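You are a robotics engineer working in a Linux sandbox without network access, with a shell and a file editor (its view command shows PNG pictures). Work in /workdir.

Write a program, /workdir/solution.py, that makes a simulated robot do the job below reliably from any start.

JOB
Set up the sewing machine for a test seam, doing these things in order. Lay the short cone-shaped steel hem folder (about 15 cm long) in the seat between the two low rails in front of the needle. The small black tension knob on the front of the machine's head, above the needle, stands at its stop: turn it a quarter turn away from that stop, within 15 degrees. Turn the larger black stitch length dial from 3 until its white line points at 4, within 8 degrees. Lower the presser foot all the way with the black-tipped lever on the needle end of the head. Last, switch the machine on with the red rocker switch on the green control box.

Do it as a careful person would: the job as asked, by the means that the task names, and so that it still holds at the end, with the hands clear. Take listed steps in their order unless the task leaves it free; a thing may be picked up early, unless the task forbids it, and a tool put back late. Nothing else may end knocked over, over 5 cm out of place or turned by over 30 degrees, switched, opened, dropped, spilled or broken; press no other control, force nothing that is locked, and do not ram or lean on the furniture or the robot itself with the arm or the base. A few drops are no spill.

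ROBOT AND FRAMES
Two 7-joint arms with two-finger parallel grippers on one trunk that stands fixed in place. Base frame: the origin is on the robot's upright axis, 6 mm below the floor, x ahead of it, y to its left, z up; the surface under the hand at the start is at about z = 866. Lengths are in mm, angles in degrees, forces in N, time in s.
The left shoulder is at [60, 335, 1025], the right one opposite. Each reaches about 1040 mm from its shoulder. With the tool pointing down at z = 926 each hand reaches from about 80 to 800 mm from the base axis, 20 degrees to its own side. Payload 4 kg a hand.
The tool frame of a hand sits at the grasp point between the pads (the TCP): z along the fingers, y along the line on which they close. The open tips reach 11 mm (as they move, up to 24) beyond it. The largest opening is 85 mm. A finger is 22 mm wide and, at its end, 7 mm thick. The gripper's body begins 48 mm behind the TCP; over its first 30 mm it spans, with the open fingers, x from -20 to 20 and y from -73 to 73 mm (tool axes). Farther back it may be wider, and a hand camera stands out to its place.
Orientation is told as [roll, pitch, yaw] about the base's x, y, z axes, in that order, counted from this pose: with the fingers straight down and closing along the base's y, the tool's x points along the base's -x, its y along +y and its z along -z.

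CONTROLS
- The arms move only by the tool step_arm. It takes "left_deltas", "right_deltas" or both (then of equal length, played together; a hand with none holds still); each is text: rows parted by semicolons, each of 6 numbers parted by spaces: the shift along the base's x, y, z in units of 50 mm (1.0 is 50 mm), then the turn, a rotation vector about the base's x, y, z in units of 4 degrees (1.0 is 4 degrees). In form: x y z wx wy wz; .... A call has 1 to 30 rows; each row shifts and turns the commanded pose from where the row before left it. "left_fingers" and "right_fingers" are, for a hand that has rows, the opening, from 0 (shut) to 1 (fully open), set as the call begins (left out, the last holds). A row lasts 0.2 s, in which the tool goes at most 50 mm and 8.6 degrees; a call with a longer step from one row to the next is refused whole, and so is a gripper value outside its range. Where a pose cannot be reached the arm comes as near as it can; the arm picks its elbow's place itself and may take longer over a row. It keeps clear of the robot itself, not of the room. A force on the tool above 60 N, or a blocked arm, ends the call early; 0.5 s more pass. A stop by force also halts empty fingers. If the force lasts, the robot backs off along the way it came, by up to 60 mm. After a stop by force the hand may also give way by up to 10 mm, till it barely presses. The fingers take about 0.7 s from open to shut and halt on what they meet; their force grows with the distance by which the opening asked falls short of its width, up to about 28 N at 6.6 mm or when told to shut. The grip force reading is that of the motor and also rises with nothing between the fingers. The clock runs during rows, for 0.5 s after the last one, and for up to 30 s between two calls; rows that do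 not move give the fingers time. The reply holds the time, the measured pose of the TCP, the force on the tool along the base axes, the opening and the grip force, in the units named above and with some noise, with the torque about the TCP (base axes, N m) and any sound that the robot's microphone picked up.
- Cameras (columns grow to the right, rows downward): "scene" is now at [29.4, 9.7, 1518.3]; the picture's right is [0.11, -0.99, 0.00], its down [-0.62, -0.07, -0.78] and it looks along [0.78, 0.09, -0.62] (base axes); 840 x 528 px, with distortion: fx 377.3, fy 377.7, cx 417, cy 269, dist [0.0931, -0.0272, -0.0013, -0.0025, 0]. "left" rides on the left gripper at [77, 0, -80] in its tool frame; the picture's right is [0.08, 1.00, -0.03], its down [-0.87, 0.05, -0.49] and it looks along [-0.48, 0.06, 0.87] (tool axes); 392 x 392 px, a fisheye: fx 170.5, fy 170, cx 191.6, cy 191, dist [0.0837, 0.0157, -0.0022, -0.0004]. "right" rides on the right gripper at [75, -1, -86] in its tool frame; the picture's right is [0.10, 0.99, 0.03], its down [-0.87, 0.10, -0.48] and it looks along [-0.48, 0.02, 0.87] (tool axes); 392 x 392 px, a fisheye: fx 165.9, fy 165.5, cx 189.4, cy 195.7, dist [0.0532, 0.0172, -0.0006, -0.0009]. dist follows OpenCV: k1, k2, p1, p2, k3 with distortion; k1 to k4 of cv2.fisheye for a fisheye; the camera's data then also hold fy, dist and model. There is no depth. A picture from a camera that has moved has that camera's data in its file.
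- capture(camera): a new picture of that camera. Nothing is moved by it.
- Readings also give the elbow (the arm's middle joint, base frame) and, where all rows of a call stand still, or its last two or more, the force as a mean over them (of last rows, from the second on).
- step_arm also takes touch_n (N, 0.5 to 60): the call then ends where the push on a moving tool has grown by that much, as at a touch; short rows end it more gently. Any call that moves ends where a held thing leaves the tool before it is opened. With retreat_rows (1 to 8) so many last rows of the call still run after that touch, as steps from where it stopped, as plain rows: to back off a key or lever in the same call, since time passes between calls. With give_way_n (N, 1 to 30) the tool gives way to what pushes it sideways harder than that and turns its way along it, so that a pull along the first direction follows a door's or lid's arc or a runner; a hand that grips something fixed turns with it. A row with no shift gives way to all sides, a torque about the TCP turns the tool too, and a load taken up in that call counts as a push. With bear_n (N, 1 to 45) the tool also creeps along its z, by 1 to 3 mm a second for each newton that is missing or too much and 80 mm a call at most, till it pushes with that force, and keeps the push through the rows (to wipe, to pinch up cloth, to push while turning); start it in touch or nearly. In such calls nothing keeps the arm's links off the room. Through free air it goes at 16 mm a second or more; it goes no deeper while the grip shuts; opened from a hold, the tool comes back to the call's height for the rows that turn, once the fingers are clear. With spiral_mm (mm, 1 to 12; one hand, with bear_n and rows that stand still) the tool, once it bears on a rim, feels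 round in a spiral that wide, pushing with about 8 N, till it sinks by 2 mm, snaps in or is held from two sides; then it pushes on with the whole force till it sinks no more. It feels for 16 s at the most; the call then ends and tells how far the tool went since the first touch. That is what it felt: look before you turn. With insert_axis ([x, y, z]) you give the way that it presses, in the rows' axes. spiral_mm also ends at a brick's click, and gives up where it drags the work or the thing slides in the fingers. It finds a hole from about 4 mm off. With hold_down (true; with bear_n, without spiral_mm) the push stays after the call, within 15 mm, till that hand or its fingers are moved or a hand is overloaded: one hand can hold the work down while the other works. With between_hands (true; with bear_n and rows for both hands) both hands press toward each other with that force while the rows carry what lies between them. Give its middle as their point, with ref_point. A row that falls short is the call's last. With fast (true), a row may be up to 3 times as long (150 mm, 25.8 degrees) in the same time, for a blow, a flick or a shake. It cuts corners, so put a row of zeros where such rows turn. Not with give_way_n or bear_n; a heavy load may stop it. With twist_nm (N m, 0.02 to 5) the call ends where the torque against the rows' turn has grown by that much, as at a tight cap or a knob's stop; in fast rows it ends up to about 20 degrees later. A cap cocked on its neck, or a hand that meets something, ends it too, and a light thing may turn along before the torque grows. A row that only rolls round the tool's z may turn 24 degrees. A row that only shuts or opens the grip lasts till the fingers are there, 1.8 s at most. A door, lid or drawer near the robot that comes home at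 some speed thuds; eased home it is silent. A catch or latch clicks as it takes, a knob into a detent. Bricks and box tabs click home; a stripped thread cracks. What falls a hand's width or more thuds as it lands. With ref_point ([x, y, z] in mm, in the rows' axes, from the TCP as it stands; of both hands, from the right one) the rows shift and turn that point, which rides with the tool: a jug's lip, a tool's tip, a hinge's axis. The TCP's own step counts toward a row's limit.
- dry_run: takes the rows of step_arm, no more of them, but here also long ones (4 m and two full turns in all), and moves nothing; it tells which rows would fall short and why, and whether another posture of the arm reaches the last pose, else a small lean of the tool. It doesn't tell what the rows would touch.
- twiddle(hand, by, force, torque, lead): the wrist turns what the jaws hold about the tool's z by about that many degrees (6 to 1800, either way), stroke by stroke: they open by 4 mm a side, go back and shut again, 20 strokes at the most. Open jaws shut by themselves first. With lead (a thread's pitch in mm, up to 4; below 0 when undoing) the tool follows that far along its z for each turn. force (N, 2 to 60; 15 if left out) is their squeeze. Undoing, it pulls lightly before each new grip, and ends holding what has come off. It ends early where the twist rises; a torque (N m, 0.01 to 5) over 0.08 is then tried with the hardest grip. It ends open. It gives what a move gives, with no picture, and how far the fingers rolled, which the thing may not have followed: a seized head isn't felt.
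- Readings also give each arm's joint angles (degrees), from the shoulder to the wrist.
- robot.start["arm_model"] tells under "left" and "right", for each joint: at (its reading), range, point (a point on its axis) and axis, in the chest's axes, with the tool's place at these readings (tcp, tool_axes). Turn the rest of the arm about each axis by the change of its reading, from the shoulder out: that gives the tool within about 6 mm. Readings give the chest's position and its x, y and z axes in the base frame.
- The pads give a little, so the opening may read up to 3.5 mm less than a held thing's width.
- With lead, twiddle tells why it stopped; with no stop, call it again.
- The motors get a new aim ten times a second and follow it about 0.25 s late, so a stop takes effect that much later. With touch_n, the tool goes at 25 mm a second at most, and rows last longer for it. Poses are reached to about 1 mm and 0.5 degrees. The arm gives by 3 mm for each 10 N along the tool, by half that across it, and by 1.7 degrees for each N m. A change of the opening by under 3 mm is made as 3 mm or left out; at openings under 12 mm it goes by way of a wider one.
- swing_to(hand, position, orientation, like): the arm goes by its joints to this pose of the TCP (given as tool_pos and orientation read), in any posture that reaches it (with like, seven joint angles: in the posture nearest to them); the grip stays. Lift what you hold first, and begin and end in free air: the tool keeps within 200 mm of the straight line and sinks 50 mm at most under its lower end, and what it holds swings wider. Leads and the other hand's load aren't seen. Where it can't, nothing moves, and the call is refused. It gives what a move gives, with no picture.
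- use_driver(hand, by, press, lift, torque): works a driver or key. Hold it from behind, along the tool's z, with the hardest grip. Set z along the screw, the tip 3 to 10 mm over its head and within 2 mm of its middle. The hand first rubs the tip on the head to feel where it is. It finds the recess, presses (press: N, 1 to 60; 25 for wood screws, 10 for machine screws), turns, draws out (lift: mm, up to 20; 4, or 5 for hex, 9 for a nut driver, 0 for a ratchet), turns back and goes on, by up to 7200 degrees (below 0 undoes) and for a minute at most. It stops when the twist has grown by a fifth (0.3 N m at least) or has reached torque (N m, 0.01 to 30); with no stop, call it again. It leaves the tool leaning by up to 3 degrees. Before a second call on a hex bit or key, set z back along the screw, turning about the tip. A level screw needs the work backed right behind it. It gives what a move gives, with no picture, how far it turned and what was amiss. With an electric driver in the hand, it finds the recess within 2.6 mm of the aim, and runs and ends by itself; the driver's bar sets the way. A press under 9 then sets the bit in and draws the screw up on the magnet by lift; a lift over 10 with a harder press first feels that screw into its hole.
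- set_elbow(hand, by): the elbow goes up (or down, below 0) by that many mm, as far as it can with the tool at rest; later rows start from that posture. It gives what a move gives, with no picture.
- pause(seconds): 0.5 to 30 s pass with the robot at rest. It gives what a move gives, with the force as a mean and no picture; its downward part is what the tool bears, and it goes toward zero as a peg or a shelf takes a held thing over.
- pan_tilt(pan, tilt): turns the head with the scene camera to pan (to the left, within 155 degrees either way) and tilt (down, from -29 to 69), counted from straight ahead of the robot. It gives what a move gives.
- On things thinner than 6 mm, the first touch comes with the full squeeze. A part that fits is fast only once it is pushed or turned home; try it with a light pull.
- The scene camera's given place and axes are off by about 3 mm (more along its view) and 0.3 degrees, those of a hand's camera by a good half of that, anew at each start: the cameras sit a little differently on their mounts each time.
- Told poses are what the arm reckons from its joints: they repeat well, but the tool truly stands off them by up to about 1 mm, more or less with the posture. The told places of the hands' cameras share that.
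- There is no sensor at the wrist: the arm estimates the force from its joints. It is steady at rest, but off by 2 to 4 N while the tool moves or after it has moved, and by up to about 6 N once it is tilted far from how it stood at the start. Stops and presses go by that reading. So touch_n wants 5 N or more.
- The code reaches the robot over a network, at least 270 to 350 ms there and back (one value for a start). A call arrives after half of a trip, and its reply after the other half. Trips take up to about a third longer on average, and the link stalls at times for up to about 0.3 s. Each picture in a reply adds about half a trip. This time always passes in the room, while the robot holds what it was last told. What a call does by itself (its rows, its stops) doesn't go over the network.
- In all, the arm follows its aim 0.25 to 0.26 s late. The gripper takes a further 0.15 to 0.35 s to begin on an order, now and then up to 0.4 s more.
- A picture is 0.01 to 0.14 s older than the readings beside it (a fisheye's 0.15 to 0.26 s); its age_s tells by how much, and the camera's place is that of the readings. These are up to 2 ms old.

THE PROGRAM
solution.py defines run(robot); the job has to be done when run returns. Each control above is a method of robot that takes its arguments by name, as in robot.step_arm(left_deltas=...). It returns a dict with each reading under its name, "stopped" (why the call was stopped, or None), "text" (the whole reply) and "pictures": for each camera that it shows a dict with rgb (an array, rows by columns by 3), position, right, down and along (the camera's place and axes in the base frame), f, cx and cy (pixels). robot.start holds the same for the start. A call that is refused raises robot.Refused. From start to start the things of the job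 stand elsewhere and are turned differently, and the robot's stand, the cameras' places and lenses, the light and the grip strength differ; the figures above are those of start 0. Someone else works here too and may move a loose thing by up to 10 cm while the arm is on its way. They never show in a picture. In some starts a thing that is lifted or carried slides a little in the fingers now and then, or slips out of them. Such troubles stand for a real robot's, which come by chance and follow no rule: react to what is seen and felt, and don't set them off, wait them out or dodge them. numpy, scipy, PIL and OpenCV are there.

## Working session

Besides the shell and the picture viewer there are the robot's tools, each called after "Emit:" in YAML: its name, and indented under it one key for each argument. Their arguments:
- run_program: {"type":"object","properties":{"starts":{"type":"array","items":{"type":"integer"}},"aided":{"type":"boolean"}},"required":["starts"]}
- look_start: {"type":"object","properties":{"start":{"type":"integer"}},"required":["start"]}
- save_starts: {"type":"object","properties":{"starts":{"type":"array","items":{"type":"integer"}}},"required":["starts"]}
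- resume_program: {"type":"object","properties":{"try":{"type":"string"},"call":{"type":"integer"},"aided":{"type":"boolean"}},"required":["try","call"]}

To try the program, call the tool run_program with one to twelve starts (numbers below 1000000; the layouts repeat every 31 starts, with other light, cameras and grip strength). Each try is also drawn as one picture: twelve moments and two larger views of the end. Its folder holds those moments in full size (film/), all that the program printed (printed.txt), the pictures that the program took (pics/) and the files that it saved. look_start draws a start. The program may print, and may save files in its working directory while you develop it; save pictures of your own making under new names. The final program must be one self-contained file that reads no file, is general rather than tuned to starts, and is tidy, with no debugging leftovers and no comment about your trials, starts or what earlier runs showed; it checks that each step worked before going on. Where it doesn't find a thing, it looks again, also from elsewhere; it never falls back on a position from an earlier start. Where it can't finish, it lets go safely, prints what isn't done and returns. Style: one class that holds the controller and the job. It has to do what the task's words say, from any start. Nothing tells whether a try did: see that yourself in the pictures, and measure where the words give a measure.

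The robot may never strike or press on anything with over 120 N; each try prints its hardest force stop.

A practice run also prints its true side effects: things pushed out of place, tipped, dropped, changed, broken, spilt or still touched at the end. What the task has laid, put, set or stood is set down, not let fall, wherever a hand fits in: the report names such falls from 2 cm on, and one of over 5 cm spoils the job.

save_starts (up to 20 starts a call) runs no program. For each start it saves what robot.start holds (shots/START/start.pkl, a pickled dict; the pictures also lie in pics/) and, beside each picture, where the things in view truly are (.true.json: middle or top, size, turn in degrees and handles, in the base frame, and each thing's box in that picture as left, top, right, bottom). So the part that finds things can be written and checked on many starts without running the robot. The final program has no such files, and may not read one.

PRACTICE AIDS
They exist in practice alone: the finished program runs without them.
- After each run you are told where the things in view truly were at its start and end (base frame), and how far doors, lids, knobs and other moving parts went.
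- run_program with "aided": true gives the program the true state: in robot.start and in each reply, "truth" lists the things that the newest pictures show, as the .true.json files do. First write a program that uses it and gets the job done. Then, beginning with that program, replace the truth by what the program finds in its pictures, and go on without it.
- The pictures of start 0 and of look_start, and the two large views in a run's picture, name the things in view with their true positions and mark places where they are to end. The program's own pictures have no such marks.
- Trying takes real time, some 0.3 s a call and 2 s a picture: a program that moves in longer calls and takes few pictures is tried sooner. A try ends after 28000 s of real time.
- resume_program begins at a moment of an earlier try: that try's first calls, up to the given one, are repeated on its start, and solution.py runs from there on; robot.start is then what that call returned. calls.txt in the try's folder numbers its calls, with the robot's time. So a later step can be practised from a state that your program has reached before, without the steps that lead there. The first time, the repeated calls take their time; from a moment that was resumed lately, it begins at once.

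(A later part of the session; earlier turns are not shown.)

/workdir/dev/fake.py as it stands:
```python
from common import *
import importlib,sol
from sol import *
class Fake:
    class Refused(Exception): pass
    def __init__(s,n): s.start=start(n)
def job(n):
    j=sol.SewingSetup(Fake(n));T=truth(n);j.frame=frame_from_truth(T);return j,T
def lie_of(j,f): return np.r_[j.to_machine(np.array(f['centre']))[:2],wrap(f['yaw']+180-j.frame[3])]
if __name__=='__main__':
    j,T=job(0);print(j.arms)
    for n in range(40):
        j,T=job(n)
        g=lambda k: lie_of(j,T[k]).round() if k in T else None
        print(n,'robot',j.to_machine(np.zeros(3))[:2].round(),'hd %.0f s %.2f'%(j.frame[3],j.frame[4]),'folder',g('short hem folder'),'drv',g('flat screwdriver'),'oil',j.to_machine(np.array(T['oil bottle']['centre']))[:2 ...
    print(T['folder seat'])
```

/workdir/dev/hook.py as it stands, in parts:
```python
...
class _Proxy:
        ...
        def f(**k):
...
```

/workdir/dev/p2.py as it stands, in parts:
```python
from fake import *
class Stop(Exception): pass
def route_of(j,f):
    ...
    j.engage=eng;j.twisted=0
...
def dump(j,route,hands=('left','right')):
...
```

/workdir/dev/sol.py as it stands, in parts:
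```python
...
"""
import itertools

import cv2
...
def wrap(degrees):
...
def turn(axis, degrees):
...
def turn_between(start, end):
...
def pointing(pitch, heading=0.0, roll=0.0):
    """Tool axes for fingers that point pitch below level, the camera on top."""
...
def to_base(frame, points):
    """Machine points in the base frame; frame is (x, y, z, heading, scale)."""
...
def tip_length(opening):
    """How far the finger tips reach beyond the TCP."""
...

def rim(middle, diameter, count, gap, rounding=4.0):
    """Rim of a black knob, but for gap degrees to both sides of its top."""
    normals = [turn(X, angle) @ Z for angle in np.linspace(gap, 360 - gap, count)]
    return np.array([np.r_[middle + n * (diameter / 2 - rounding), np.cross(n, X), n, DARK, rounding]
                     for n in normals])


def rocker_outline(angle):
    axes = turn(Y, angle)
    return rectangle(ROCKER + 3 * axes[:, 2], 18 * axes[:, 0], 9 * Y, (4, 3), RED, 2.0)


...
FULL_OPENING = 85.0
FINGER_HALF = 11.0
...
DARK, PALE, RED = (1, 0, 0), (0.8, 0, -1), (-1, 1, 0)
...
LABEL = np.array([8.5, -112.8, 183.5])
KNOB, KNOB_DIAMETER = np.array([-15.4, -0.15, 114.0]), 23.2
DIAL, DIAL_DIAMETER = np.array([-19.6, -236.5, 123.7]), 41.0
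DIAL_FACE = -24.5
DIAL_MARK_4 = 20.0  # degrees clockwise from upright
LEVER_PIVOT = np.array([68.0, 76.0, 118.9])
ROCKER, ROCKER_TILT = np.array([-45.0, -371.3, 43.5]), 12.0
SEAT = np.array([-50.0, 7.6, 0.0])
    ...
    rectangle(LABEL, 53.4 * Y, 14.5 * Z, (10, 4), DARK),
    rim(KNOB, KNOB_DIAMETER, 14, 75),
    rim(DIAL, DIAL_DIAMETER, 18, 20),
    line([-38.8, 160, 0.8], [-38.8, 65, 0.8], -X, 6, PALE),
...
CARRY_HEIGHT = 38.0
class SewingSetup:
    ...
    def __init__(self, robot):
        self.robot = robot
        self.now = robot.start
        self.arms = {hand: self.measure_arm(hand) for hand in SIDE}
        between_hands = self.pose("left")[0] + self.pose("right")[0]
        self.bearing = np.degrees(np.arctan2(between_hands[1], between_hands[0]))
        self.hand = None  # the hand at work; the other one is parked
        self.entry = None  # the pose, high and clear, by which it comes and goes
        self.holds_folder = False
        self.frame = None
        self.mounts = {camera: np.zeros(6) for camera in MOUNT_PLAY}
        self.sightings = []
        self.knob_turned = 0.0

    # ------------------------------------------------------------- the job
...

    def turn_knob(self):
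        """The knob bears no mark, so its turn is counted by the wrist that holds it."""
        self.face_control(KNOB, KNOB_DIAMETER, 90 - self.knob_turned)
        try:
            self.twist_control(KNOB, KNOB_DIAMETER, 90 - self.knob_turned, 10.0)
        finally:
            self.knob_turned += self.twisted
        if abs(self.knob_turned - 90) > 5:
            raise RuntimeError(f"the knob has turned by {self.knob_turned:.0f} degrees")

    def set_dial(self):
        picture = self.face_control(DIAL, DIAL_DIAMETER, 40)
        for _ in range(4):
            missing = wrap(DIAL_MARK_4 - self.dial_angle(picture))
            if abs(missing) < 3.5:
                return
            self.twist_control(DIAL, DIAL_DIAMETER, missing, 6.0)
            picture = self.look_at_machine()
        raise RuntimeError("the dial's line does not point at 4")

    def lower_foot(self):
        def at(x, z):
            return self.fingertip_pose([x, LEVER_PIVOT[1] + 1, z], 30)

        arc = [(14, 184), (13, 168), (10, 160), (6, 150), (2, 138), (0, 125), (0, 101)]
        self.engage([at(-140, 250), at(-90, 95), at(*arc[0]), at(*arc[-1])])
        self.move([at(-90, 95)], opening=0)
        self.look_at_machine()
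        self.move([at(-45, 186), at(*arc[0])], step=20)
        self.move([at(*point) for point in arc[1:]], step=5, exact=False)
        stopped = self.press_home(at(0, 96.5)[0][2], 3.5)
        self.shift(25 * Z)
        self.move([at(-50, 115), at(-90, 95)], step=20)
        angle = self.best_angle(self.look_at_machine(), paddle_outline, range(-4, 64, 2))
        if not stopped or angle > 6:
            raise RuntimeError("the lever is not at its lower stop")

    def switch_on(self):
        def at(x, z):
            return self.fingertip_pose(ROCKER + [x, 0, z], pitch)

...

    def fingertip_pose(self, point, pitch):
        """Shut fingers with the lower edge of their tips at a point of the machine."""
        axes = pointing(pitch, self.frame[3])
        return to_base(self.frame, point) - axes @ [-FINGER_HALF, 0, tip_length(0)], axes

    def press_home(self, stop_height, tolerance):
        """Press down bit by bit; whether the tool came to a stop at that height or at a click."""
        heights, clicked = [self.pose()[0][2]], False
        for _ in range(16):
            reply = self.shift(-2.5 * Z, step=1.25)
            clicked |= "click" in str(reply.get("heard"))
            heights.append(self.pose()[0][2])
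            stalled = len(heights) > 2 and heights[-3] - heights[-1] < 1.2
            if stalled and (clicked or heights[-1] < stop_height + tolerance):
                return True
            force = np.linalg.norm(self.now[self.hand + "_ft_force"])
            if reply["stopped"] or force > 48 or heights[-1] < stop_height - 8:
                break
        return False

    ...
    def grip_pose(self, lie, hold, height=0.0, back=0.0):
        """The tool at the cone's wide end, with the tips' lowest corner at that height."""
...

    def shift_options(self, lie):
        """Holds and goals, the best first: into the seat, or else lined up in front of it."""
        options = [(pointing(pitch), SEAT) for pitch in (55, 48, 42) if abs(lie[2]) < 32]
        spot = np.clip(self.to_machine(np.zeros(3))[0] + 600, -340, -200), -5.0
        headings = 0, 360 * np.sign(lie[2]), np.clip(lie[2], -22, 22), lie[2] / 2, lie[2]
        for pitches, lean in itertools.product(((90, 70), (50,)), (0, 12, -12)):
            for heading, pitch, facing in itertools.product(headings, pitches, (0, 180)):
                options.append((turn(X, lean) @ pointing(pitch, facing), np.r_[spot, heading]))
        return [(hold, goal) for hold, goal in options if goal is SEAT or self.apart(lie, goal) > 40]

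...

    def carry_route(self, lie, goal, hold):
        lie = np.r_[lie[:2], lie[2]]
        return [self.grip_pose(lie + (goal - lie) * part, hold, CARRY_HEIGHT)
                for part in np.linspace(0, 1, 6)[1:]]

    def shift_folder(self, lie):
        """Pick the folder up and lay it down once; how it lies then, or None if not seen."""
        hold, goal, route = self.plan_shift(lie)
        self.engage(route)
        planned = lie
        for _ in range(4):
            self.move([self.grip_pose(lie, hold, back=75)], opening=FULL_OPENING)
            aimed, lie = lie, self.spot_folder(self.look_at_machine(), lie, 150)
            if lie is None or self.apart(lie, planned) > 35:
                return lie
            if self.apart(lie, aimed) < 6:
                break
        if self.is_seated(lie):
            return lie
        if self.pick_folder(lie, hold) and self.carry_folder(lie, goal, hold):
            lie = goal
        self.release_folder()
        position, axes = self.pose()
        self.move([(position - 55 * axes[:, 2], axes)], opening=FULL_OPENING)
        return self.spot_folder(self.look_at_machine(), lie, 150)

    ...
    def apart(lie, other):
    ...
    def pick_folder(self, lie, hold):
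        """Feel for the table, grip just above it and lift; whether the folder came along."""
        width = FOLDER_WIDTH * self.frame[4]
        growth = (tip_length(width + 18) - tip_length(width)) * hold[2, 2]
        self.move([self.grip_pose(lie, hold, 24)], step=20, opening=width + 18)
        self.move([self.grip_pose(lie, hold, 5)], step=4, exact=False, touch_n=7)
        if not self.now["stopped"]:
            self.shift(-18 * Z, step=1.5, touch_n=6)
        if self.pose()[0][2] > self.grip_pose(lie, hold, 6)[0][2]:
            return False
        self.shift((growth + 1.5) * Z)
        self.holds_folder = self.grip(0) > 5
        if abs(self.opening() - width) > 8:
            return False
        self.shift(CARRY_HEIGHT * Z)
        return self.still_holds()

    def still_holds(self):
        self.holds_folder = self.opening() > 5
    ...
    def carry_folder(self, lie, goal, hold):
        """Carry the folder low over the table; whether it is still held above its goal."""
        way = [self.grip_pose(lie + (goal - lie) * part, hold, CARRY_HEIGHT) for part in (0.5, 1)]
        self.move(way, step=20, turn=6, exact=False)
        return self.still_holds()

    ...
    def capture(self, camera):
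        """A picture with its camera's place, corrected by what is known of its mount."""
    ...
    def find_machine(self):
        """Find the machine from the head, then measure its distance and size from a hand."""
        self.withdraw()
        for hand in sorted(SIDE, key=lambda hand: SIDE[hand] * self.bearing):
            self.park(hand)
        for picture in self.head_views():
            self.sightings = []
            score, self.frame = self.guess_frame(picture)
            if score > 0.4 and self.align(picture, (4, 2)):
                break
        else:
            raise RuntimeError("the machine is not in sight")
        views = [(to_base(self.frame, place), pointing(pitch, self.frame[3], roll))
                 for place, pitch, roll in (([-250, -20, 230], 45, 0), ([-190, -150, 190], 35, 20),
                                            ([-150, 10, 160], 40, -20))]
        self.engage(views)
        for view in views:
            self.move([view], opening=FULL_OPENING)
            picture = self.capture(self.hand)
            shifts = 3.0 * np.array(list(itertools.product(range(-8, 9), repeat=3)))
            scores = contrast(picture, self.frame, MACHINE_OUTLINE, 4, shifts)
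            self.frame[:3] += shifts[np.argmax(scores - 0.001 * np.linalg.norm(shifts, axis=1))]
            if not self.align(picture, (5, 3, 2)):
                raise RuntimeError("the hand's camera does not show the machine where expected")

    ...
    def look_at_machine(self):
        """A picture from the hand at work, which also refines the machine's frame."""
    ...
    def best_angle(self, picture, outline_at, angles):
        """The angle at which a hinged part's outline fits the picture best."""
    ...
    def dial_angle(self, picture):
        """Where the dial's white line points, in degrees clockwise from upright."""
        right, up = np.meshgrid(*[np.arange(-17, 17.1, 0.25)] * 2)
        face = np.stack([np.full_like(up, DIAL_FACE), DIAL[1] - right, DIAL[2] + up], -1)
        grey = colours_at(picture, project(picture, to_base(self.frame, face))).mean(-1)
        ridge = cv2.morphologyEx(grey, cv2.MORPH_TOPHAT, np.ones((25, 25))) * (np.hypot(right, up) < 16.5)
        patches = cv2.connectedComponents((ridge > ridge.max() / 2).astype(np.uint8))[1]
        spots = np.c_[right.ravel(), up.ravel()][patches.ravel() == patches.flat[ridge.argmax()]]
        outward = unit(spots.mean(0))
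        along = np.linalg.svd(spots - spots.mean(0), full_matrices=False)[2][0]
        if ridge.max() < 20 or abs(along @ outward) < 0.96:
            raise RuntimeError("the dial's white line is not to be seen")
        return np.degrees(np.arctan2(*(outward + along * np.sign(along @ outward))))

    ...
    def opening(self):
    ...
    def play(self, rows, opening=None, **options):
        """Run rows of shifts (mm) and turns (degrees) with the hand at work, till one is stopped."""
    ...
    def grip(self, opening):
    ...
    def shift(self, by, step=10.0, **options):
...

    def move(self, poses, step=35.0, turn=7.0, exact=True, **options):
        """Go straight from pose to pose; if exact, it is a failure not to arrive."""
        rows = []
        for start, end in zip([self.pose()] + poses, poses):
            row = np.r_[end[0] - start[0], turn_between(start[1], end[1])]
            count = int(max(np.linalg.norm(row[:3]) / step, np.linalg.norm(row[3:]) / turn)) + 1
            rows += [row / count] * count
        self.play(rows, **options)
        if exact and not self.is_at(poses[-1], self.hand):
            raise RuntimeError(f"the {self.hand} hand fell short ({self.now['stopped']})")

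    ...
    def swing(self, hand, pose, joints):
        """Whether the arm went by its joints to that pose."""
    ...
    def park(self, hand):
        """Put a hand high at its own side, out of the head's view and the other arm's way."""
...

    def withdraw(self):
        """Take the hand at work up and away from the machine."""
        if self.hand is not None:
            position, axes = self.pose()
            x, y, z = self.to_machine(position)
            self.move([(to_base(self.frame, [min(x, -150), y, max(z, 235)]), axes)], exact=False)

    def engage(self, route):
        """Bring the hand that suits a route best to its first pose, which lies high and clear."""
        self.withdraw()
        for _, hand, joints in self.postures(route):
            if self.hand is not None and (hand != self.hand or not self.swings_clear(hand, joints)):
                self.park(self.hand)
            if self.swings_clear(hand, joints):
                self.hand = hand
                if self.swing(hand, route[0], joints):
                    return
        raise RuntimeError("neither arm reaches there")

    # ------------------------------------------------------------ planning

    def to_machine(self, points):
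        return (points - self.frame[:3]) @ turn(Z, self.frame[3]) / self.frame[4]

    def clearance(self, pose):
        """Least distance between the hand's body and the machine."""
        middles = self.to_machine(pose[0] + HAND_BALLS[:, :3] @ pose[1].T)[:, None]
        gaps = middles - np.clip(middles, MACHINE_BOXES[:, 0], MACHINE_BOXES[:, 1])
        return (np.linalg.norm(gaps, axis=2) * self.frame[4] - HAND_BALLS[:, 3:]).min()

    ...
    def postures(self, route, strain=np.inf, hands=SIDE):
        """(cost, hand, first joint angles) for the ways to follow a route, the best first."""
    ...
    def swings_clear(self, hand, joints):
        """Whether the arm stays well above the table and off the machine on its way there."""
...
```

```bash
cd /workdir/dev && python3 - <<'EOF'
s=open('sol.py').read()
def rep(a,b,new):
    global s
    i=s.index(a);k=s.index(b,i)
    s=s[:i]+new+s[k:]
rep("    def turn_knob(self):","    def fingertip_pose(",'''    def turn_knob(self):
        """The knob bears no mark, so its turn is counted by the wrist that holds it."""
        if self.turned[KNOB] < 85:
            pitch = self.face_control(KNOB, 90)
            self.twist_control(KNOB, 90 - self.turned[KNOB], pitch)
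        if abs(self.turned[KNOB] - 90) > 5:
            raise RuntimeError(f"the knob has turned by {self.turned[KNOB]:.0f} degrees")

    def set_dial(self):
        pitch = self.face_control(DIAL, 40)
        for _ in range(4):
            missing = wrap(DIAL_MARK_4 - self.dial_angle(self.capture(self.hand)))
            if abs(missing) < 3.5:
                return
            self.twist_control(DIAL, missing, pitch)
        raise RuntimeError("the dial's line does not point at 4")

    def lower_foot(self):
        def at(pitch, *points):
            return [self.fingertip_pose([x, LEVER_PIVOT[1] + 1, z], pitch) for x, z in points]

        view, over = (-90, 95), [(-45, 186), (14, 184)]
        arc = [(13, 168), (10, 160), (6, 150), (2, 138), (0, 125), (0, 101)]
        pitch = self.engage([(rank, pitch, at(pitch, view, *over, arc[-1]))
                             for rank, pitch in enumerate((30, 36, 42))])
        self.move(at(pitch, view), opening=0)
        self.look_at_machine()
        self.move(at(pitch, *over), step=20)
        self.move(at(pitch, *arc), step=5, exact=False)
        stopped = self.press_home(*at(pitch, (0, 96.5)), tolerance=3.5)
        self.shift(25 * Z)
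        self.move(at(pitch, (-50, 115), view), step=20)
        angle = self.best_angle(self.look_at_machine(), paddle_outline, range(-4, 64, 2))
        if not stopped or angle > 6:
            raise RuntimeError("the lever is not at its lower stop")

    def switch_on(self):
        def at(pitch, *points):
            return [self.fingertip_pose(ROCKER + [x, 0, z], pitch) for x, z in points]

        above, view, pressed = (-40, 80), (-65, 40), (12.5, 3)
        pitch = self.engage([(rank, pitch, at(pitch, above, view, pressed))
                             for rank, pitch in enumerate((60, 52, 45, 38))])
        for pose in at(pitch, above, view):
            self.move([pose], opening=0)
            self.look_at_machine()
        self.move(at(pitch, (12.5, 28), (12.5, 13)), step=15)
        self.press_home(*at(pitch, pressed), tolerance=2.0)
        self.shift(30 * Z)
        self.move(at(pitch, view), step=20)
        angle = self.best_angle(self.capture(self.hand), rocker_outline, range(-16, 17, 2))
        self.move(at(pitch, above))
        if angle < 4:
            raise RuntimeError("the rocker has not tipped to I")

    # ------------------------------------------------ knobs, lever, switch

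    def control_pose(self, knob, gap, roll, pitch):
        """The pads on a knob's axis, with their foremost corner gap mm short of its rim."""
        heading = turn(Z, self.frame[3])
        axes = heading @ turn(X, roll) @ pointing(pitch)
        lead = FINGER_HALF * (axes[:, 0] + axes[:, 2]) @ heading[:, 0]
        pads = to_base(self.frame, knob.middle) - (gap + lead) * heading[:, 0]
        return pads - (tip_length(knob.diameter) - FINGER_HALF) * axes[:, 2], axes

    def face_control(self, knob, degrees):
        """Bring a hand before a knob and look from both ends of the turn; the fingers' pitch."""
        def route(pitch):
            return [self.control_pose(knob, gap, side * degrees / 2, pitch)
                    for gap, side in ((VIEW_GAP, 1), (VIEW_GAP, -1), (-knob.depth, -1), (-knob.depth, 1))]

        pitch = self.engage([(pitch / 10, pitch, route(pitch)) for pitch in (0, 10, 20, 30)])
        for view in route(pitch)[:2]:
            self.move([view], opening=knob.diameter * self.frame[4] + 18)
            self.look_at_machine()
        return pitch

    def twist_control(self, knob, degrees, pitch):
        """Grip a knob, turn it clockwise, let go and back off."""
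        width, axis = knob.diameter * self.frame[4], turn(Z, self.frame[3]) @ X
        self.move([self.control_pose(knob, 20, -degrees / 2, pitch)], opening=width + 18)
        self.move([self.control_pose(knob, -knob.depth, -degrees / 2, pitch)], step=5, touch_n=12)
        if abs(self.grip(0) - width) > 4:
            raise RuntimeError("the fingers did not close on the knob")
        position, axes = self.pose()
        count = int(abs(degrees) / 4) + 1
        self.play([np.r_[0, 0, 0, axis * degrees / count]] * count,
                  ref_point=(to_base(self.frame, knob.middle) - position).tolist())
        self.turned[knob] += turn_between(axes, self.pose()[1]) @ axis
        if abs(self.opening() - width) > 4:
            raise RuntimeError("the knob slipped from the fingers")
        self.grip(width + 18)
        self.shift(-(VIEW_GAP + knob.depth) * axis)

''')
s=s.replace('''    def press_home(self, stop_height, tolerance):
        """Press down bit by bit; whether the tool came to a stop at that height or at a click."""
        heights, clicked = [self.pose()[0][2]], False
''','''    def press_home(self, home, tolerance):
        """Press down bit by bit; whether the tool came to a stop at that pose or at a click."""
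        heights, clicked, stop_height = [self.pose()[0][2]], False, home[0][2]
''')
rep("KNOB, KNOB_DIAMETER =","DIAL_FACE",'''# A knob: the middle of its rim, its diameter, and how far past the rim the fingers may reach.
Knob = collections.namedtuple("Knob", "middle diameter depth")
KNOB = Knob((-15.4, -0.15, 114.0), 23.2, 10.0)
DIAL = Knob((-19.6, -236.5, 123.7), 41.0, 6.5)
VIEW_GAP = 34.0
''')
s=s.replace("rim(KNOB, KNOB_DIAMETER, 14, 75)","rim(KNOB, 14, 75)").replace("rim(DIAL, DIAL_DIAMETER, 18, 20)","rim(DIAL, 18, 20)")
s=s.replace("import itertools\n","import collections\nimport itertools\n")
rep("def rim(","def rocker_outline",'''def rim(knob, count, gap, rounding=4.0):
    """Rim of a black knob, but for gap degrees to both sides of its top."""
    normals = [turn(X, angle) @ Z for angle in np.linspace(gap, 360 - gap, count)]
    radius = knob.diameter / 2 - rounding
    return np.array([np.r_[knob.middle + radius * n, np.cross(n, X), n, DARK, rounding] for n in normals])


''')
s=s.replace("DIAL[1] - right, DIAL[2] + up], -1)","DIAL.middle[1] - right, DIAL.middle[2] + up], -1)")
s=s.replace("        self.entry = None  # the pose, high and clear, by which it comes and goes\n","")
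s=s.replace("        self.knob_turned = 0.0\n","        self.turned = {KNOB: 0.0, DIAL: 0.0}\n")
rep("    def shift_options(self, lie):","        planned = lie\n",'''    def carry_route(self, lie, goal, hold):
        return [self.grip_pose(lie + (goal - lie) * part, hold, CARRY_HEIGHT)
                for part in np.linspace(0.2, 1, 5)]

    def shift_options(self, lie):
        """Ways to move the folder: into its seat, or else toward lying straight in front of it."""
        ways = [((55 - pitch) / 7, pointing(pitch), SEAT) for pitch in (55, 48, 42) if abs(lie[2]) < 32]
        turns = (5, 0), (5.5, 360 * np.sign(lie[2])), (5.5, np.clip(lie[2], -22, 22)), \\
            (10, lie[2] / 2), (12, lie[2])
        for (drawback, heading), pitch, facing, lean in itertools.product(
                turns, (90, 70, 50), (0, 180), (0, 12, -12)):
            goal = np.array([self.standoff(), 0, heading])
            if self.apart(lie, goal) > 40:
                ways.append((drawback + ((90 - pitch) / 20) ** 2 + abs(lean) / 4,
                             turn(X, lean) @ pointing(pitch, facing), goal))
        for drawback, hold, goal in ways:
            route = [self.grip_pose(lie, hold, back=75), self.grip_pose(lie, hold),
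                     *self.carry_route(lie, goal, hold), self.grip_pose(goal, hold)]
            if min(map(self.clearance, route)) > 4:
                yield drawback, (hold, goal), route

    def shift_folder(self, lie):
        """Pick the folder up and lay it down once; how it lies then, or None if not seen."""
        hold, goal = self.engage(self.shift_options(lie))
''')
rep("        way = [self.grip_pose(lie + (goal - lie) * part","        return self.still_holds()\n\n    def release",'''        self.move(self.carry_route(lie, goal, hold), step=20, exact=False)
''')
rep("        views = [(to_base(self.frame, place)","            self.move([view], opening=FULL_OPENING)",'''        surveys = [[(to_base(self.frame, place), pointing(pitch, self.frame[3], roll))
                    for place, pitch, roll in (([-230, -20, 230], 48, 0), ([-180, -aside, 190], 40, 20),
                                               ([-140, 10, 160], 42, -20))] for aside in (150, 80, 10)]
        for view in self.engage([(rank, views, views) for rank, views in enumerate(surveys)]):
''')
rep("    def withdraw(self):","    # ------------------------------------------------------------ planning",'''    def withdraw(self):
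        if self.hand is not None:
            self.move([self.aloft(self.pose())], exact=False)

    def engage(self, options):
        """Of some (drawback, choice, route), take the easiest and bring a hand aloft for it."""
        plans = [(drawback + cost, choice, route[0], hand, joints) for drawback, choice, route in options
                 for cost, hand, joints in self.postures([self.aloft(route[0])] + route)]
        self.withdraw()
        for _, choice, first, hand, joints in sorted(plans, key=lambda plan: plan[0])[:40]:
            if self.hand is not None and (hand != self.hand or not self.swings_clear(hand, joints)):
                self.park(self.hand)
            if self.swings_clear(hand, joints) and self.swing(hand, self.aloft(first), joints):
                self.hand = hand
                return choice
        raise RuntimeError("neither arm reaches there")

''')
s=s.replace('''    def clearance(self, pose):''','''    def standoff(self):
        """The machine's x of a line across the table that the arms reach with ease."""
        return np.clip(self.to_machine(np.zeros(3))[0] + 600, -340, -200)

    def aloft(self, pose):
        """The pose, high and clear of everything, by which a hand comes to a pose and leaves it."""
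        fingers, ahead = pose[1][:, 2], pointing(55, self.frame[3])[:, 2]
        lean = turn(np.cross(fingers, ahead), np.degrees(np.arccos(min(fingers @ ahead, 1))))
        return to_base(self.frame, [self.standoff(), self.to_machine(pose[0])[1], 235]), lean @ pose[1]

    def clearance(self, pose):''')
s=s.replace("def move(self, poses, step=35.0, turn=7.0, exact=True, **options):","def move(self, poses, step=35.0, exact=True, **options):").replace("np.linalg.norm(row[3:]) / turn)) + 1","np.linalg.norm(row[3:]) / 7)) + 1")
open('sol.py','w').write(s)
EOF
cat > plantest.py <<'EOF'
from fake import *
import sys,time
rng=np.random.default_rng(int(sys.argv[1]))
mode=sys.argv[2]
class Stop(Exception): pass
def best(j,options):
    plans=[(d+c,c,ch,h,q) for d,ch,r in options for c,h,q in j.postures([j.aloft(r[0])]+r)]
    if not plans: return None
    p=min(plans,key=lambda p:p[0]);j.hand=p[3];return p
def step(j,f):
    def eng(o): raise Stop(o)
    j.engage=eng
    try: f()
    except Stop as e: p=best(j,e.args[0])
    return 'NONE' if p is None else '%s%.1f/%d'%(p[3][0],p[1],p[2])
for n in range(31):
    j,T=job(n);lie=lie_of(j,T['short hem folder'])
    if mode=='rand':
        lie=lie+[rng.uniform(-70,70),rng.uniform(-70,70),0];lie[0]=min(lie[0],-110);lie[2]=rng.uniform(-180,180)
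        j.frame[:2]+=rng.uniform(-50,50,2);j.frame[3]+=rng.uniform(-5,5)
    out=[];t=time.time();l0=lie.round()
    surveys = [[(to_base(j.frame, place), pointing(pitch, j.frame[3], roll)) for place, pitch, roll in (([-230, -20, 230], 48, 0), ([-180, -aside, 190], 40, 20),([-140, 10, 160], 42, -20))] for aside in (150, 80, 10)]
    p=best(j,[(r,r,v) for r,v in enumerate(surveys)]);out.append('NONE' if p is None else '%s%.1f/%d'%(p[3][0],p[1],p[2]))
    for k in range(5):
        p=best(j,j.shift_options(lie))
        if p is None: out.append('FAIL');break
        hold,goal=p[2]
        out.append('[%s%.1f z%.1f,%.1f f%d >%d%s]'%(p[3][0],p[1],*np.abs(hold[:2,2]),np.sign(hold[0,0]),goal[2],' FLIP' if abs(p[4][4])>100 else ''))
        lie=goal.copy();lie[2]=wrap(lie[2])
        if goal is sol.SEAT: break
    rest=[step(j,f) for f in (j.turn_knob,j.set_dial,j.lower_foot,j.switch_on)]
    txt=' '.join(out+rest)
    if mode!='rand' or 'FAIL' in txt or 'NONE' in txt or len(out)>3: print(n,j.to_machine(np.zeros(3))[:2].round() if mode=='rand' else '',l0 if mode=='rand' else '',txt,'%.0fs'%(time.time()-t))
EOF
python3 plantest.py 0 true > o1.txt & python3 plantest.py 1 rand > o2.txt; wait; cat o1.txt o2.txt
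```

```text
0   l1.4/0 [l1.1 z0.0,0.0 f-1 >0] [l1.2 z0.6,0.0 f1 >0] l3.2/0 l2.4/0 l1.5/30 r1.2/60 2s
1   r1.6/0 [r1.7 z0.0,0.0 f-1 >360] [r4.3 z0.6,0.0 f1 >0] r3.5/0 r2.8/20 r1.4/30 r0.7/60 3s
2   l1.3/0 [l1.8 z0.0,0.0 f1 >0] [l0.7 z0.6,0.0 f1 >0] l3.2/0 r3.7/0 l2.4/30 r1.1/60 3s
3   l1.2/0 [l0.9 z0.0,0.0 f-1 >22] [l0.7 z0.6,0.0 f1 >0] l3.1/0 l3.3/0 l1.6/30 r1.1/60 4s
4   l1.9/0 [l1.5 z0.0,0.0 f-1 >0] [l4.1 z0.6,0.0 f1 >0] r5.5/0 r2.7/0 l4.0/30 r1.2/60 2s
5   l1.5/0 [r3.2 z0.6,0.0 f1 >0] r3.6/0 r3.0/0 l2.4/30 r1.2/60 3s
6   l1.7/0 [l1.0 z0.0,0.0 f-1 >0] [l1.4 z0.6,0.0 f1 >0] r3.6/0 l3.6/0 l2.5/30 r1.2/60 3s
7   l1.6/0 [l1.8 z0.6,0.0 f1 >0] l3.1/0 l2.8/0 l1.4/30 r1.1/60 3s
8   l1.4/0 [l0.8 z0.0,0.0 f-1 >22] [l0.8 z0.6,0.0 f1 >0] l3.1/0 l3.2/0 l1.4/30 r1.2/60 2s
9   l1.4/0 [l3.7 z0.0,0.0 f1 >0] [l1.8 z0.6,0.0 f1 >0] l3.5/0 l2.4/0 l1.5/30 r1.2/60 1s
10   l1.8/0 [l1.4 z0.0,0.0 f-1 >0] [l2.7 z0.6,0.0 f1 >0] l4.3/0 l2.5/0 l2.1/30 r1.2/60 4s
11   l1.7/0 [l0.9 z0.0,0.0 f1 >0] [l1.6 z0.6,0.0 f1 >0] l3.4/0 l2.5/0 l1.7/30 r1.2/60 3s
12   l1.5/0 [l1.7 z0.0,0.0 f1 >0] [l2.2 z0.6,0.0 f1 >0] l2.7/30 l2.7/0 l2.1/30 r1.1/60 3s
13   l4.1/1 [r2.6 z0.0,0.0 f1 >0] [l3.6 z0.6,0.0 f1 >0] l6.0/0 NONE l1.9/30 r1.2/60 2s
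14   l1.4/0 [l0.8 z0.0,0.0 f-1 >22] [l1.0 z0.6,0.0 f1 >0] l3.0/0 l2.7/0 l1.3/30 r1.2/60 4s
15   l1.4/0 [l1.4 z0.0,0.0 f-1 >0] [l0.7 z0.6,0.0 f1 >0] l3.0/0 r5.5/0 r1.1/30 r0.5/60 4s
16   l1.3/0 [l0.6 z0.0,0.0 f1 >0] [l0.8 z0.6,0.0 f1 >0] l3.4/0 l4.4/0 l1.8/30 r1.1/60 6s
17   l3.2/0 [l2.5 z0.0,0.0 f-1 >0] [r5.2 z0.6,0.0 f1 >0] r5.8/0 r2.7/0 l2.9/42 r1.3/60 3s
18   l1.2/0 [l0.8 z0.0,0.0 f-1 >22] [l0.8 z0.6,0.0 f1 >0] l2.4/0 l3.2/0 l1.7/30 r1.2/60 4s
19   l1.6/0 [l0.6 z0.0,0.0 f1 >0] [l1.0 z0.6,0.0 f1 >0] r3.5/0 l6.7/0 l2.1/30 r1.3/60 5s
20   l1.4/0 [l1.1 z0.0,0.0 f1 >0] [l0.7 z0.6,0.0 f1 >0] l2.5/0 r3.5/0 r1.4/30 r0.6/60 4s
21   l1.5/0 [l1.3 z0.0,0.0 f-1 >0] [l1.3 z0.6,0.0 f1 >0] l3.4/0 l2.5/0 l1.6/30 r1.1/60 3s
22   l1.5/0 [r3.4 z0.0,0.0 f-1 >0] [l1.5 z0.6,0.0 f1 >0] l3.3/0 r2.6/0 l2.0/30 r1.6/52 2s
23   l1.4/0 [l1.2 z0.0,0.0 f-1 >0] [l1.0 z0.6,0.0 f1 >0] l3.7/0 l3.0/0 l1.8/30 r1.1/60 2s
24   l2.5/0 [l0.8 z0.0,0.0 f1 >0] [r2.3 z0.6,0.0 f1 >0] r3.0/0 l3.7/0 r3.6/30 r0.8/60 4s
25   l1.3/0 [l2.2 z0.0,0.0 f-1 >0] [l0.7 z0.6,0.0 f1 >0] l2.7/0 r2.9/0 l2.2/30 r1.3/52 3s
26   l1.5/0 [l0.6 z0.6,0.0 f1 >0] l2.7/0 l2.6/0 l2.0/30 r1.4/60 1s
27   l1.4/0 [l0.7 z0.0,0.0 f1 >0] [l0.7 z0.6,0.0 f1 >0] r3.2/0 r3.5/0 r1.6/30 r0.4/60 3s
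28   r1.7/0 [r1.0 z0.0,0.0 f1 >0] [r0.7 z0.6,0.0 f1 >0] r2.4/0 r3.4/30 r1.0/30 r0.7/60 1s
29   r1.4/0 [r0.8 z0.0,0.0 f1 >0] [l1.6 z0.6,0.0 f1 >0] l2.9/0 r2.7/0 l2.0/30 r1.4/52 3s
30   l1.6/0 [l1.7 z0.6,0.0 f1 >0] r3.8/0 l3.9/0 l1.2/42 r1.2/60 3s
13 [-623.  150.] [-225.  -98.   58.] l3.3/0 [r2.0 z0.0,0.0 f1 >0] [l2.7 z0.6,0.0 f1 >0] l5.4/0 NONE l1.6/30 r1.5/60 3s
```

```bash
cd /workdir/dev && cat > p3.py <<'EOF'
from p2 import *
j,T=job(13)
for d,ch,r in route_of(j,j.set_dial):
    print(ch);dump(j,[j.aloft(r[0])]+r,['right'])
j,T=job(19)
for d,ch,r in route_of(j,j.set_dial)[::3]:
    print(ch);dump(j,[j.aloft(r[0])]+r)
EOF
python3 p3.py
```

```text
0
r 0 [-29,-10,0,116,-23,45,22] [-30,53,0,149,33,-108,-9] [-30,53,0,149,33,-108,31] [-26,50,0,142,27,-101,26] [-26,50,0,142,27,-101,-14]
r 45 [60,-30,54,116,34,49,-37] [115,-67,131,149,28,-86,30] [115,-67,131,149,28,-86,70] [119,-65,129,142,24,-81,66] [119,-65,129,142,24,-81,26]
10
r 0 [-29,-10,0,116,-24,45,24] [-34,39,0,147,37,-85,-17] [-25,39,0,151,22,-90,24] [-21,38,0,144,18,-83,21] [-29,38,0,141,33,-80,-21]
r 45 [60,-30,54,116,34,49,-35] [107,-56,121,147,18,-64,24] [116,-56,122,151,6,-79,67] [119,-56,121,144,4,-74,66] [111,-56,121,141,15,-61,23]
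20
r 0 [-29,-10,0,116,-24,45,26] [-36,27,0,142,47,-63,-30] [-20,26,0,148,13,-65,20] [-16,27,0,141,11,-60,19] [-31,29,0,136,43,-59,-32]
r 45 [60,-30,54,116,33,49,-33] [98,-47,111,142,10,-40,21] [114,-46,110,148,-16,-66,68] [118,-47,111,141,-18,-63,70] [104,-48,113,136,7,-38,22]
30
r 0 [-30,-10,0,116,-24,45,27] [-36,20,0,134,-117,47,131] [-14,16,0,142,-176,40,201] [-12,19,0,135,-179,36,202] [-32,23,0,128,-119,44,128]
r 45 [60,-30,54,116,33,49,-32] [93,-42,104,134,-1,-18,26] [111,-40,99,142,-41,-56,80] [116,-42,103,135,-42,-54,83] [100,-44,107,128,-8,-17,32]
0
l 0 [70,46,0,29,32,91,-44] [70,60,0,70,104,74,-112] [70,60,0,70,104,74,-152] [66,62,0,66,106,71,-150] [66,62,0,66,106,71,-110]
l 45 [58,50,-52,29,75,101,-51] [48,69,-49,70,138,99,-97] [48,69,-49,70,138,99,-137] [46,70,-49,66,140,94,-135] [46,70,-49,66,140,94,-95]
r 0 [26,-11,0,107,19,53,-54] [26,41,0,147,-27,-97,-23] [26,41,0,147,-27,-97,17] [22,40,0,140,-23,-90,20] [22,40,0,140,-23,-90,-20]
r 45 [113,-29,51,107,54,78,-90] [168,-57,123,147,157,116,-162] [168,-57,123,147,157,116,-122] [163,-57,122,140,162,107,-118] [163,-57,122,140,162,107,-158]
30
l 0 [70,46,0,28,32,92,-48] [68,59,0,42,64,75,-71] [64,44,0,74,77,45,-125] [61,46,0,69,75,43,-120] [65,63,0,34,63,74,-66]
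l 45 [59,50,-51,28,75,101,-56] [55,65,-50,42,105,93,-73] [38,55,-57,74,109,76,-123] [37,56,-55,69,109,71,-119] [54,67,-48,34,106,89,-67]
r 0 [26,-11,0,107,19,53,-49] [11,9,0,135,-1,-26,-22] [32,14,0,128,-71,-41,64] [28,18,0,123,-69,-38,65] [9,14,0,129,2,-25,-24]
r 45 [113,-29,50,107,54,78,-85] [129,-37,90,135,127,51,-136] [156,-39,96,128,109,83,-101] [156,-40,101,123,112,79,-96] [132,-39,96,129,128,47,-133]
```

```bash
cd /workdir && grep -n -i "dry" dev/x*.py | head; grep -h -i -A3 "dry" runs/00[345]*/printed.txt | cut -c1-600 | head -20; tail -5 runs/006_start13/printed.txt | cut -c1-300; grep -h REFUSED runs/006*/printed.txt | cut -c1-400
```

```text
dev/x1.py:8:    print(robot.dry_run(left_deltas='0 0 0 0 0 10;30 0 0 0 0 0'))
ALIGN 2 scene True 103 0.0s [ 644.7 -200.1  859.     0.8] 0.999 err [ 6.2  3.4 -5.3] [ 7.9  2.5 -5.2] [ 8.8  1.8 -5.5]
Trouble while trying to find the machine: neither arm reaches there
Not done: find the machine; lay the hem folder in its seat; turn the tension knob; set the stitch length dial to 4; lower the presser foot; switch the machine on
END t 33.0 knob 0.0
                                                                                                                                                                                                                                                                                                            
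  REFUSED swing_to shift_folder/engage/swing it found no way there; nothing moved
```

```bash
cd /workdir && cat > solution.py <<'EOF'
def run(robot):
    for d in ('0 0 0 0 0 10;30 0 0 0 0 0','1 0 0 0 0 0;0 0 -1 0 -10 0','0 0 0 0 0 -40;0 0 0 0 0 -40;0 0 0 0 0 -40','0 -8 0 0 0 0'):
        r=robot.dry_run(left_deltas=d);print(r)
EOF
```

```text
(no output)
```

Emit:
run_program:
  starts: [0]
  aided: true

```text
start 0: the program ran to its end; ended at 1 s after 4 calls; force stops 0; side effects: none; picture: runs/007_start0/film.png
truly, at the start (base frame, mm): short hem folder middle [482.0, 105.0, 875.0], turned -9.0 degrees; folder seat top [769.0, 209.0, 867.0], turned -83.0 degrees; thread tension knob middle [807.0, 206.0, 980.0], turned to 0.0 degrees (shut 0.0, open 180.0); stitch length dial middle [826.0, -30.0, 989.0], turned to 40.0 degrees (shut 0.0, open 120.0); presser foot lever middle [832.0, 281.0, 1013.0], turned to 59.3 degrees (shut 0.0, open 60.0); power switch middle [814.0, -167.0, 912.0], turned to -12.0 degrees (shut -12.0, open 12.0); flat screwdriver middle [577.0, -130.0, 881.0], turned -121.0 degrees; lid middle [678.0, -268.0, 991.0], turned 53.0 degrees; oil bottle middle [678.0, -268.0, 931.0], turned 53.0 degrees; reverse lever middle [812.0, -16.0, 932.0], turned to -0.0 degrees (shut 0.0, open 22.0)
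truly, at the end (base frame, mm): short hem folder middle [482.0, 105.0, 875.0], turned -9.0 degrees; folder seat top [769.0, 209.0, 867.0], turned -83.0 degrees; thread tension knob middle [807.0, 206.0, 980.0], turned to 0.0 degrees (shut 0.0, open 180.0); stitch length dial middle [826.0, -30.0, 989.0], turned to 40.0 degrees (shut 0.0, open 120.0); presser foot lever middle [832.0, 281.0, 1013.0], turned to 59.3 degrees (shut 0.0, open 60.0); power switch middle [814.0, -167.0, 912.0], turned to -12.0 degrees (shut -12.0, open 12.0); flat screwdriver middle [577.0, -130.0, 881.0], turned -121.0 degrees; lid middle [678.0, -268.0, 991.0], turned 53.0 degrees; oil bottle middle [678.0, -268.0, 931.0], turned 53.0 degrees; reverse lever middle [812.0, -16.0, 932.0], turned to -0.0 degrees (shut 0.0, open 22.0)
truly, parts that move: thread tension knob turns from 0 (shut) to 180 (open) degrees: 0 at the start, 0 to 0 on the way, 0 at the end; stitch length dial turns from 0 (shut) to 120 (open) degrees: 40 at the start, 40 to 40 on the way, 40 at the end; presser foot lever turns from 0 (shut) to 60 (open) degrees: 59.3 at the start, 59.3 to 59.3 on the way, 59.3 at the end; power switch turns from -12 (shut) to 12 (open) degrees: -12 at the start, -12 to -12 on the way, -12 at the end; reverse lever turns from 0 (shut) to 22 (open) degrees: -0 at the start, -0 to -0 on the way, -0 at the end
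: 53.0, 'tilt': 0, 'foot_top_z': [866.0, 996.0]}, {'name': 'reverse lever', 'centre': [812.0, -16.0, 932.0], 'moves': 'turns', 'axis': [-0.99, -0.12, 0.0], 'pivot': [828.0, -62.0, 932.0], 'now': -0.0, 'shut_open': [0.0, 22.0]}], 'pictures': {}}
{'stopped': None, 'text': 'left hand would fall short: row 1 (row 1: the arm would meet the other arm; short by 90.0 mm and 0.0 degrees; no clear posture reaches the last pose from here; it does with the tool turned by [-11.0, -11.0, 0.0] degrees about the base axes)', 'left hand would fall short': 'row 1 (row 1: the arm would meet the other arm; short by 90.0 mm and 0.0 degrees; no clear posture reaches the last pose from here; it does with the tool turned by [-11.0, -11.0, 0.0] degrees about the base axes)', 'truth': [{'name': 'short hem folder', 'centre': [482.0, 105.0, 875.0], 'size': [145.0, 49.0, 19.0], 'yaw': -9.0, 'tilt': 0, 'foot_top_z': [866.0, 884.0]}, {'name': 'folder seat', 'top': [769.0, 209.0, 867.0], 'size': [81.0, 119.0], 'yaw': -83.0}, {'name': 'thread tension knob', 'centre': [807.0, 206.0, 980.0], 'handles': [[798.0, 205.0, 980.0]], 'moves': 'turns', 'axis': [0.99, 0.12, 0.0], 'pivot': [815.0, 207.0, 980.0], 'now': 0.0, 'shut_open': [0.0, 180.0]}, {'name': 'stitch length dial', 'centre': [826.0, -30.0, 989.0], 'handles': [[823.0, -30.0, 989.0]], 'moves': 'turns', 'axis': [0.99, 0.12, 0.0], 'pivot': [834.0, -29.0, 989.0], 'now': 40.0, 'shut_open': [0.0, 120.0]}, {'name': 'presser foot lever', 'centre': [832.0, 281.0, 1013.0], 'handles': [[813.0, 283.0, 1028.0]], 'moves': 'turns', 'axis': [-0.12, 0.99, 0.0], 'pivot': [875.0, 280.0, 984.0], 'now': 59.3, 'shut_open': [0.0, 60.0]}, {'name': 'power switch', 'centre': [814.0, -167.0, 912.0], 'moves': 'turns', 'axis': [-0.12, 0.99, 0.0], 'pivot': [815.0, -167.0, 909.0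], 'now': -12.0, 'shut_open': [-12.0, 12.0]}, {'name': 'flat screwdriver', 'centre': [577.0, -130.0, 881.0], 'size': [209.0, 33.0, 30.0], 'yaw': -121.0, 'tilt': 0, 'foot_top_z': [866.0, 896.0], 'handles': [[608.0, -80.0, 880.0]]}, {'name': 'lid', 'centre': [678.0, -268.0, 991.0], 'size': [25.0, 25.0, 16.0], 'yaw': 53.0, 'tilt': 0, 'foot_top_z': [983.0, 999.0]}, {'name': 'oil bottle', 'centre': [678.0, -268.0, 931.0], 'size': [45.0, 45.0, 130.0], 'yaw': 53.0, 'tilt': 0, 'foot_top_z': [866.0, 996.0]}, {'name': 'reverse lever', 'centre': [812.0, -16.0, 932.0], 'moves': 'turns', 'axis': [-0.99, -0.12, 0.0], 'pivot': [828.0, -62.0, 932.0], 'now': -0.0, 'shut_open': [0.0, 22.0]}], 'pictures': {}}
```

```bash
cd /workdir && sed "s/'truth'.*//" runs/007_start0/printed.txt | cut -c1-420
```

```text
{'stopped': None, 'text': 'left hand would fall short: row 2 (row 2: joint 6 at its end (1 is at the shoulder); short by 1237.0 mm and 0.0 degrees; no clear posture reaches the last pose from here)', 'left hand would fall short': 'row 2 (row 2: joint 6 at its end (1 is at the shoulder); short by 1237.0 mm and 0.0 degrees; no clear posture reaches the last pose from here)', 
{'stopped': None, 'text': 'every row is in reach', 'every row is in reach': '', 
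{'stopped': None, 'text': 'left hand would fall short: row 1, 2, 3 (row 1: joint 6, 7 at its end (1 is at the shoulder); short by 1.0 mm and 89.0 degrees; another posture of the arm reaches the last pose)', 'left hand would fall short': 'row 1, 2, 3 (row 1: joint 6, 7 at its end (1 is at the shoulder); short by 1.0 mm and 89.0 degrees; another posture of the arm reaches the last pose)', 
{'stopped': None, 'text': 'left hand would fall short: row 1 (row 1: the arm would meet the other arm; short by 90.0 mm and 0.0 degrees; no clear posture reaches the last pose from here; it does with the tool turned by [-11.0, -11.0, 0.0] degrees about the base axes)', 'left hand would fall short': 'row 1 (row 1: the arm would meet the other arm; short by 90.0 mm and 0.0 degrees; no clear posture reaches the last pos
```

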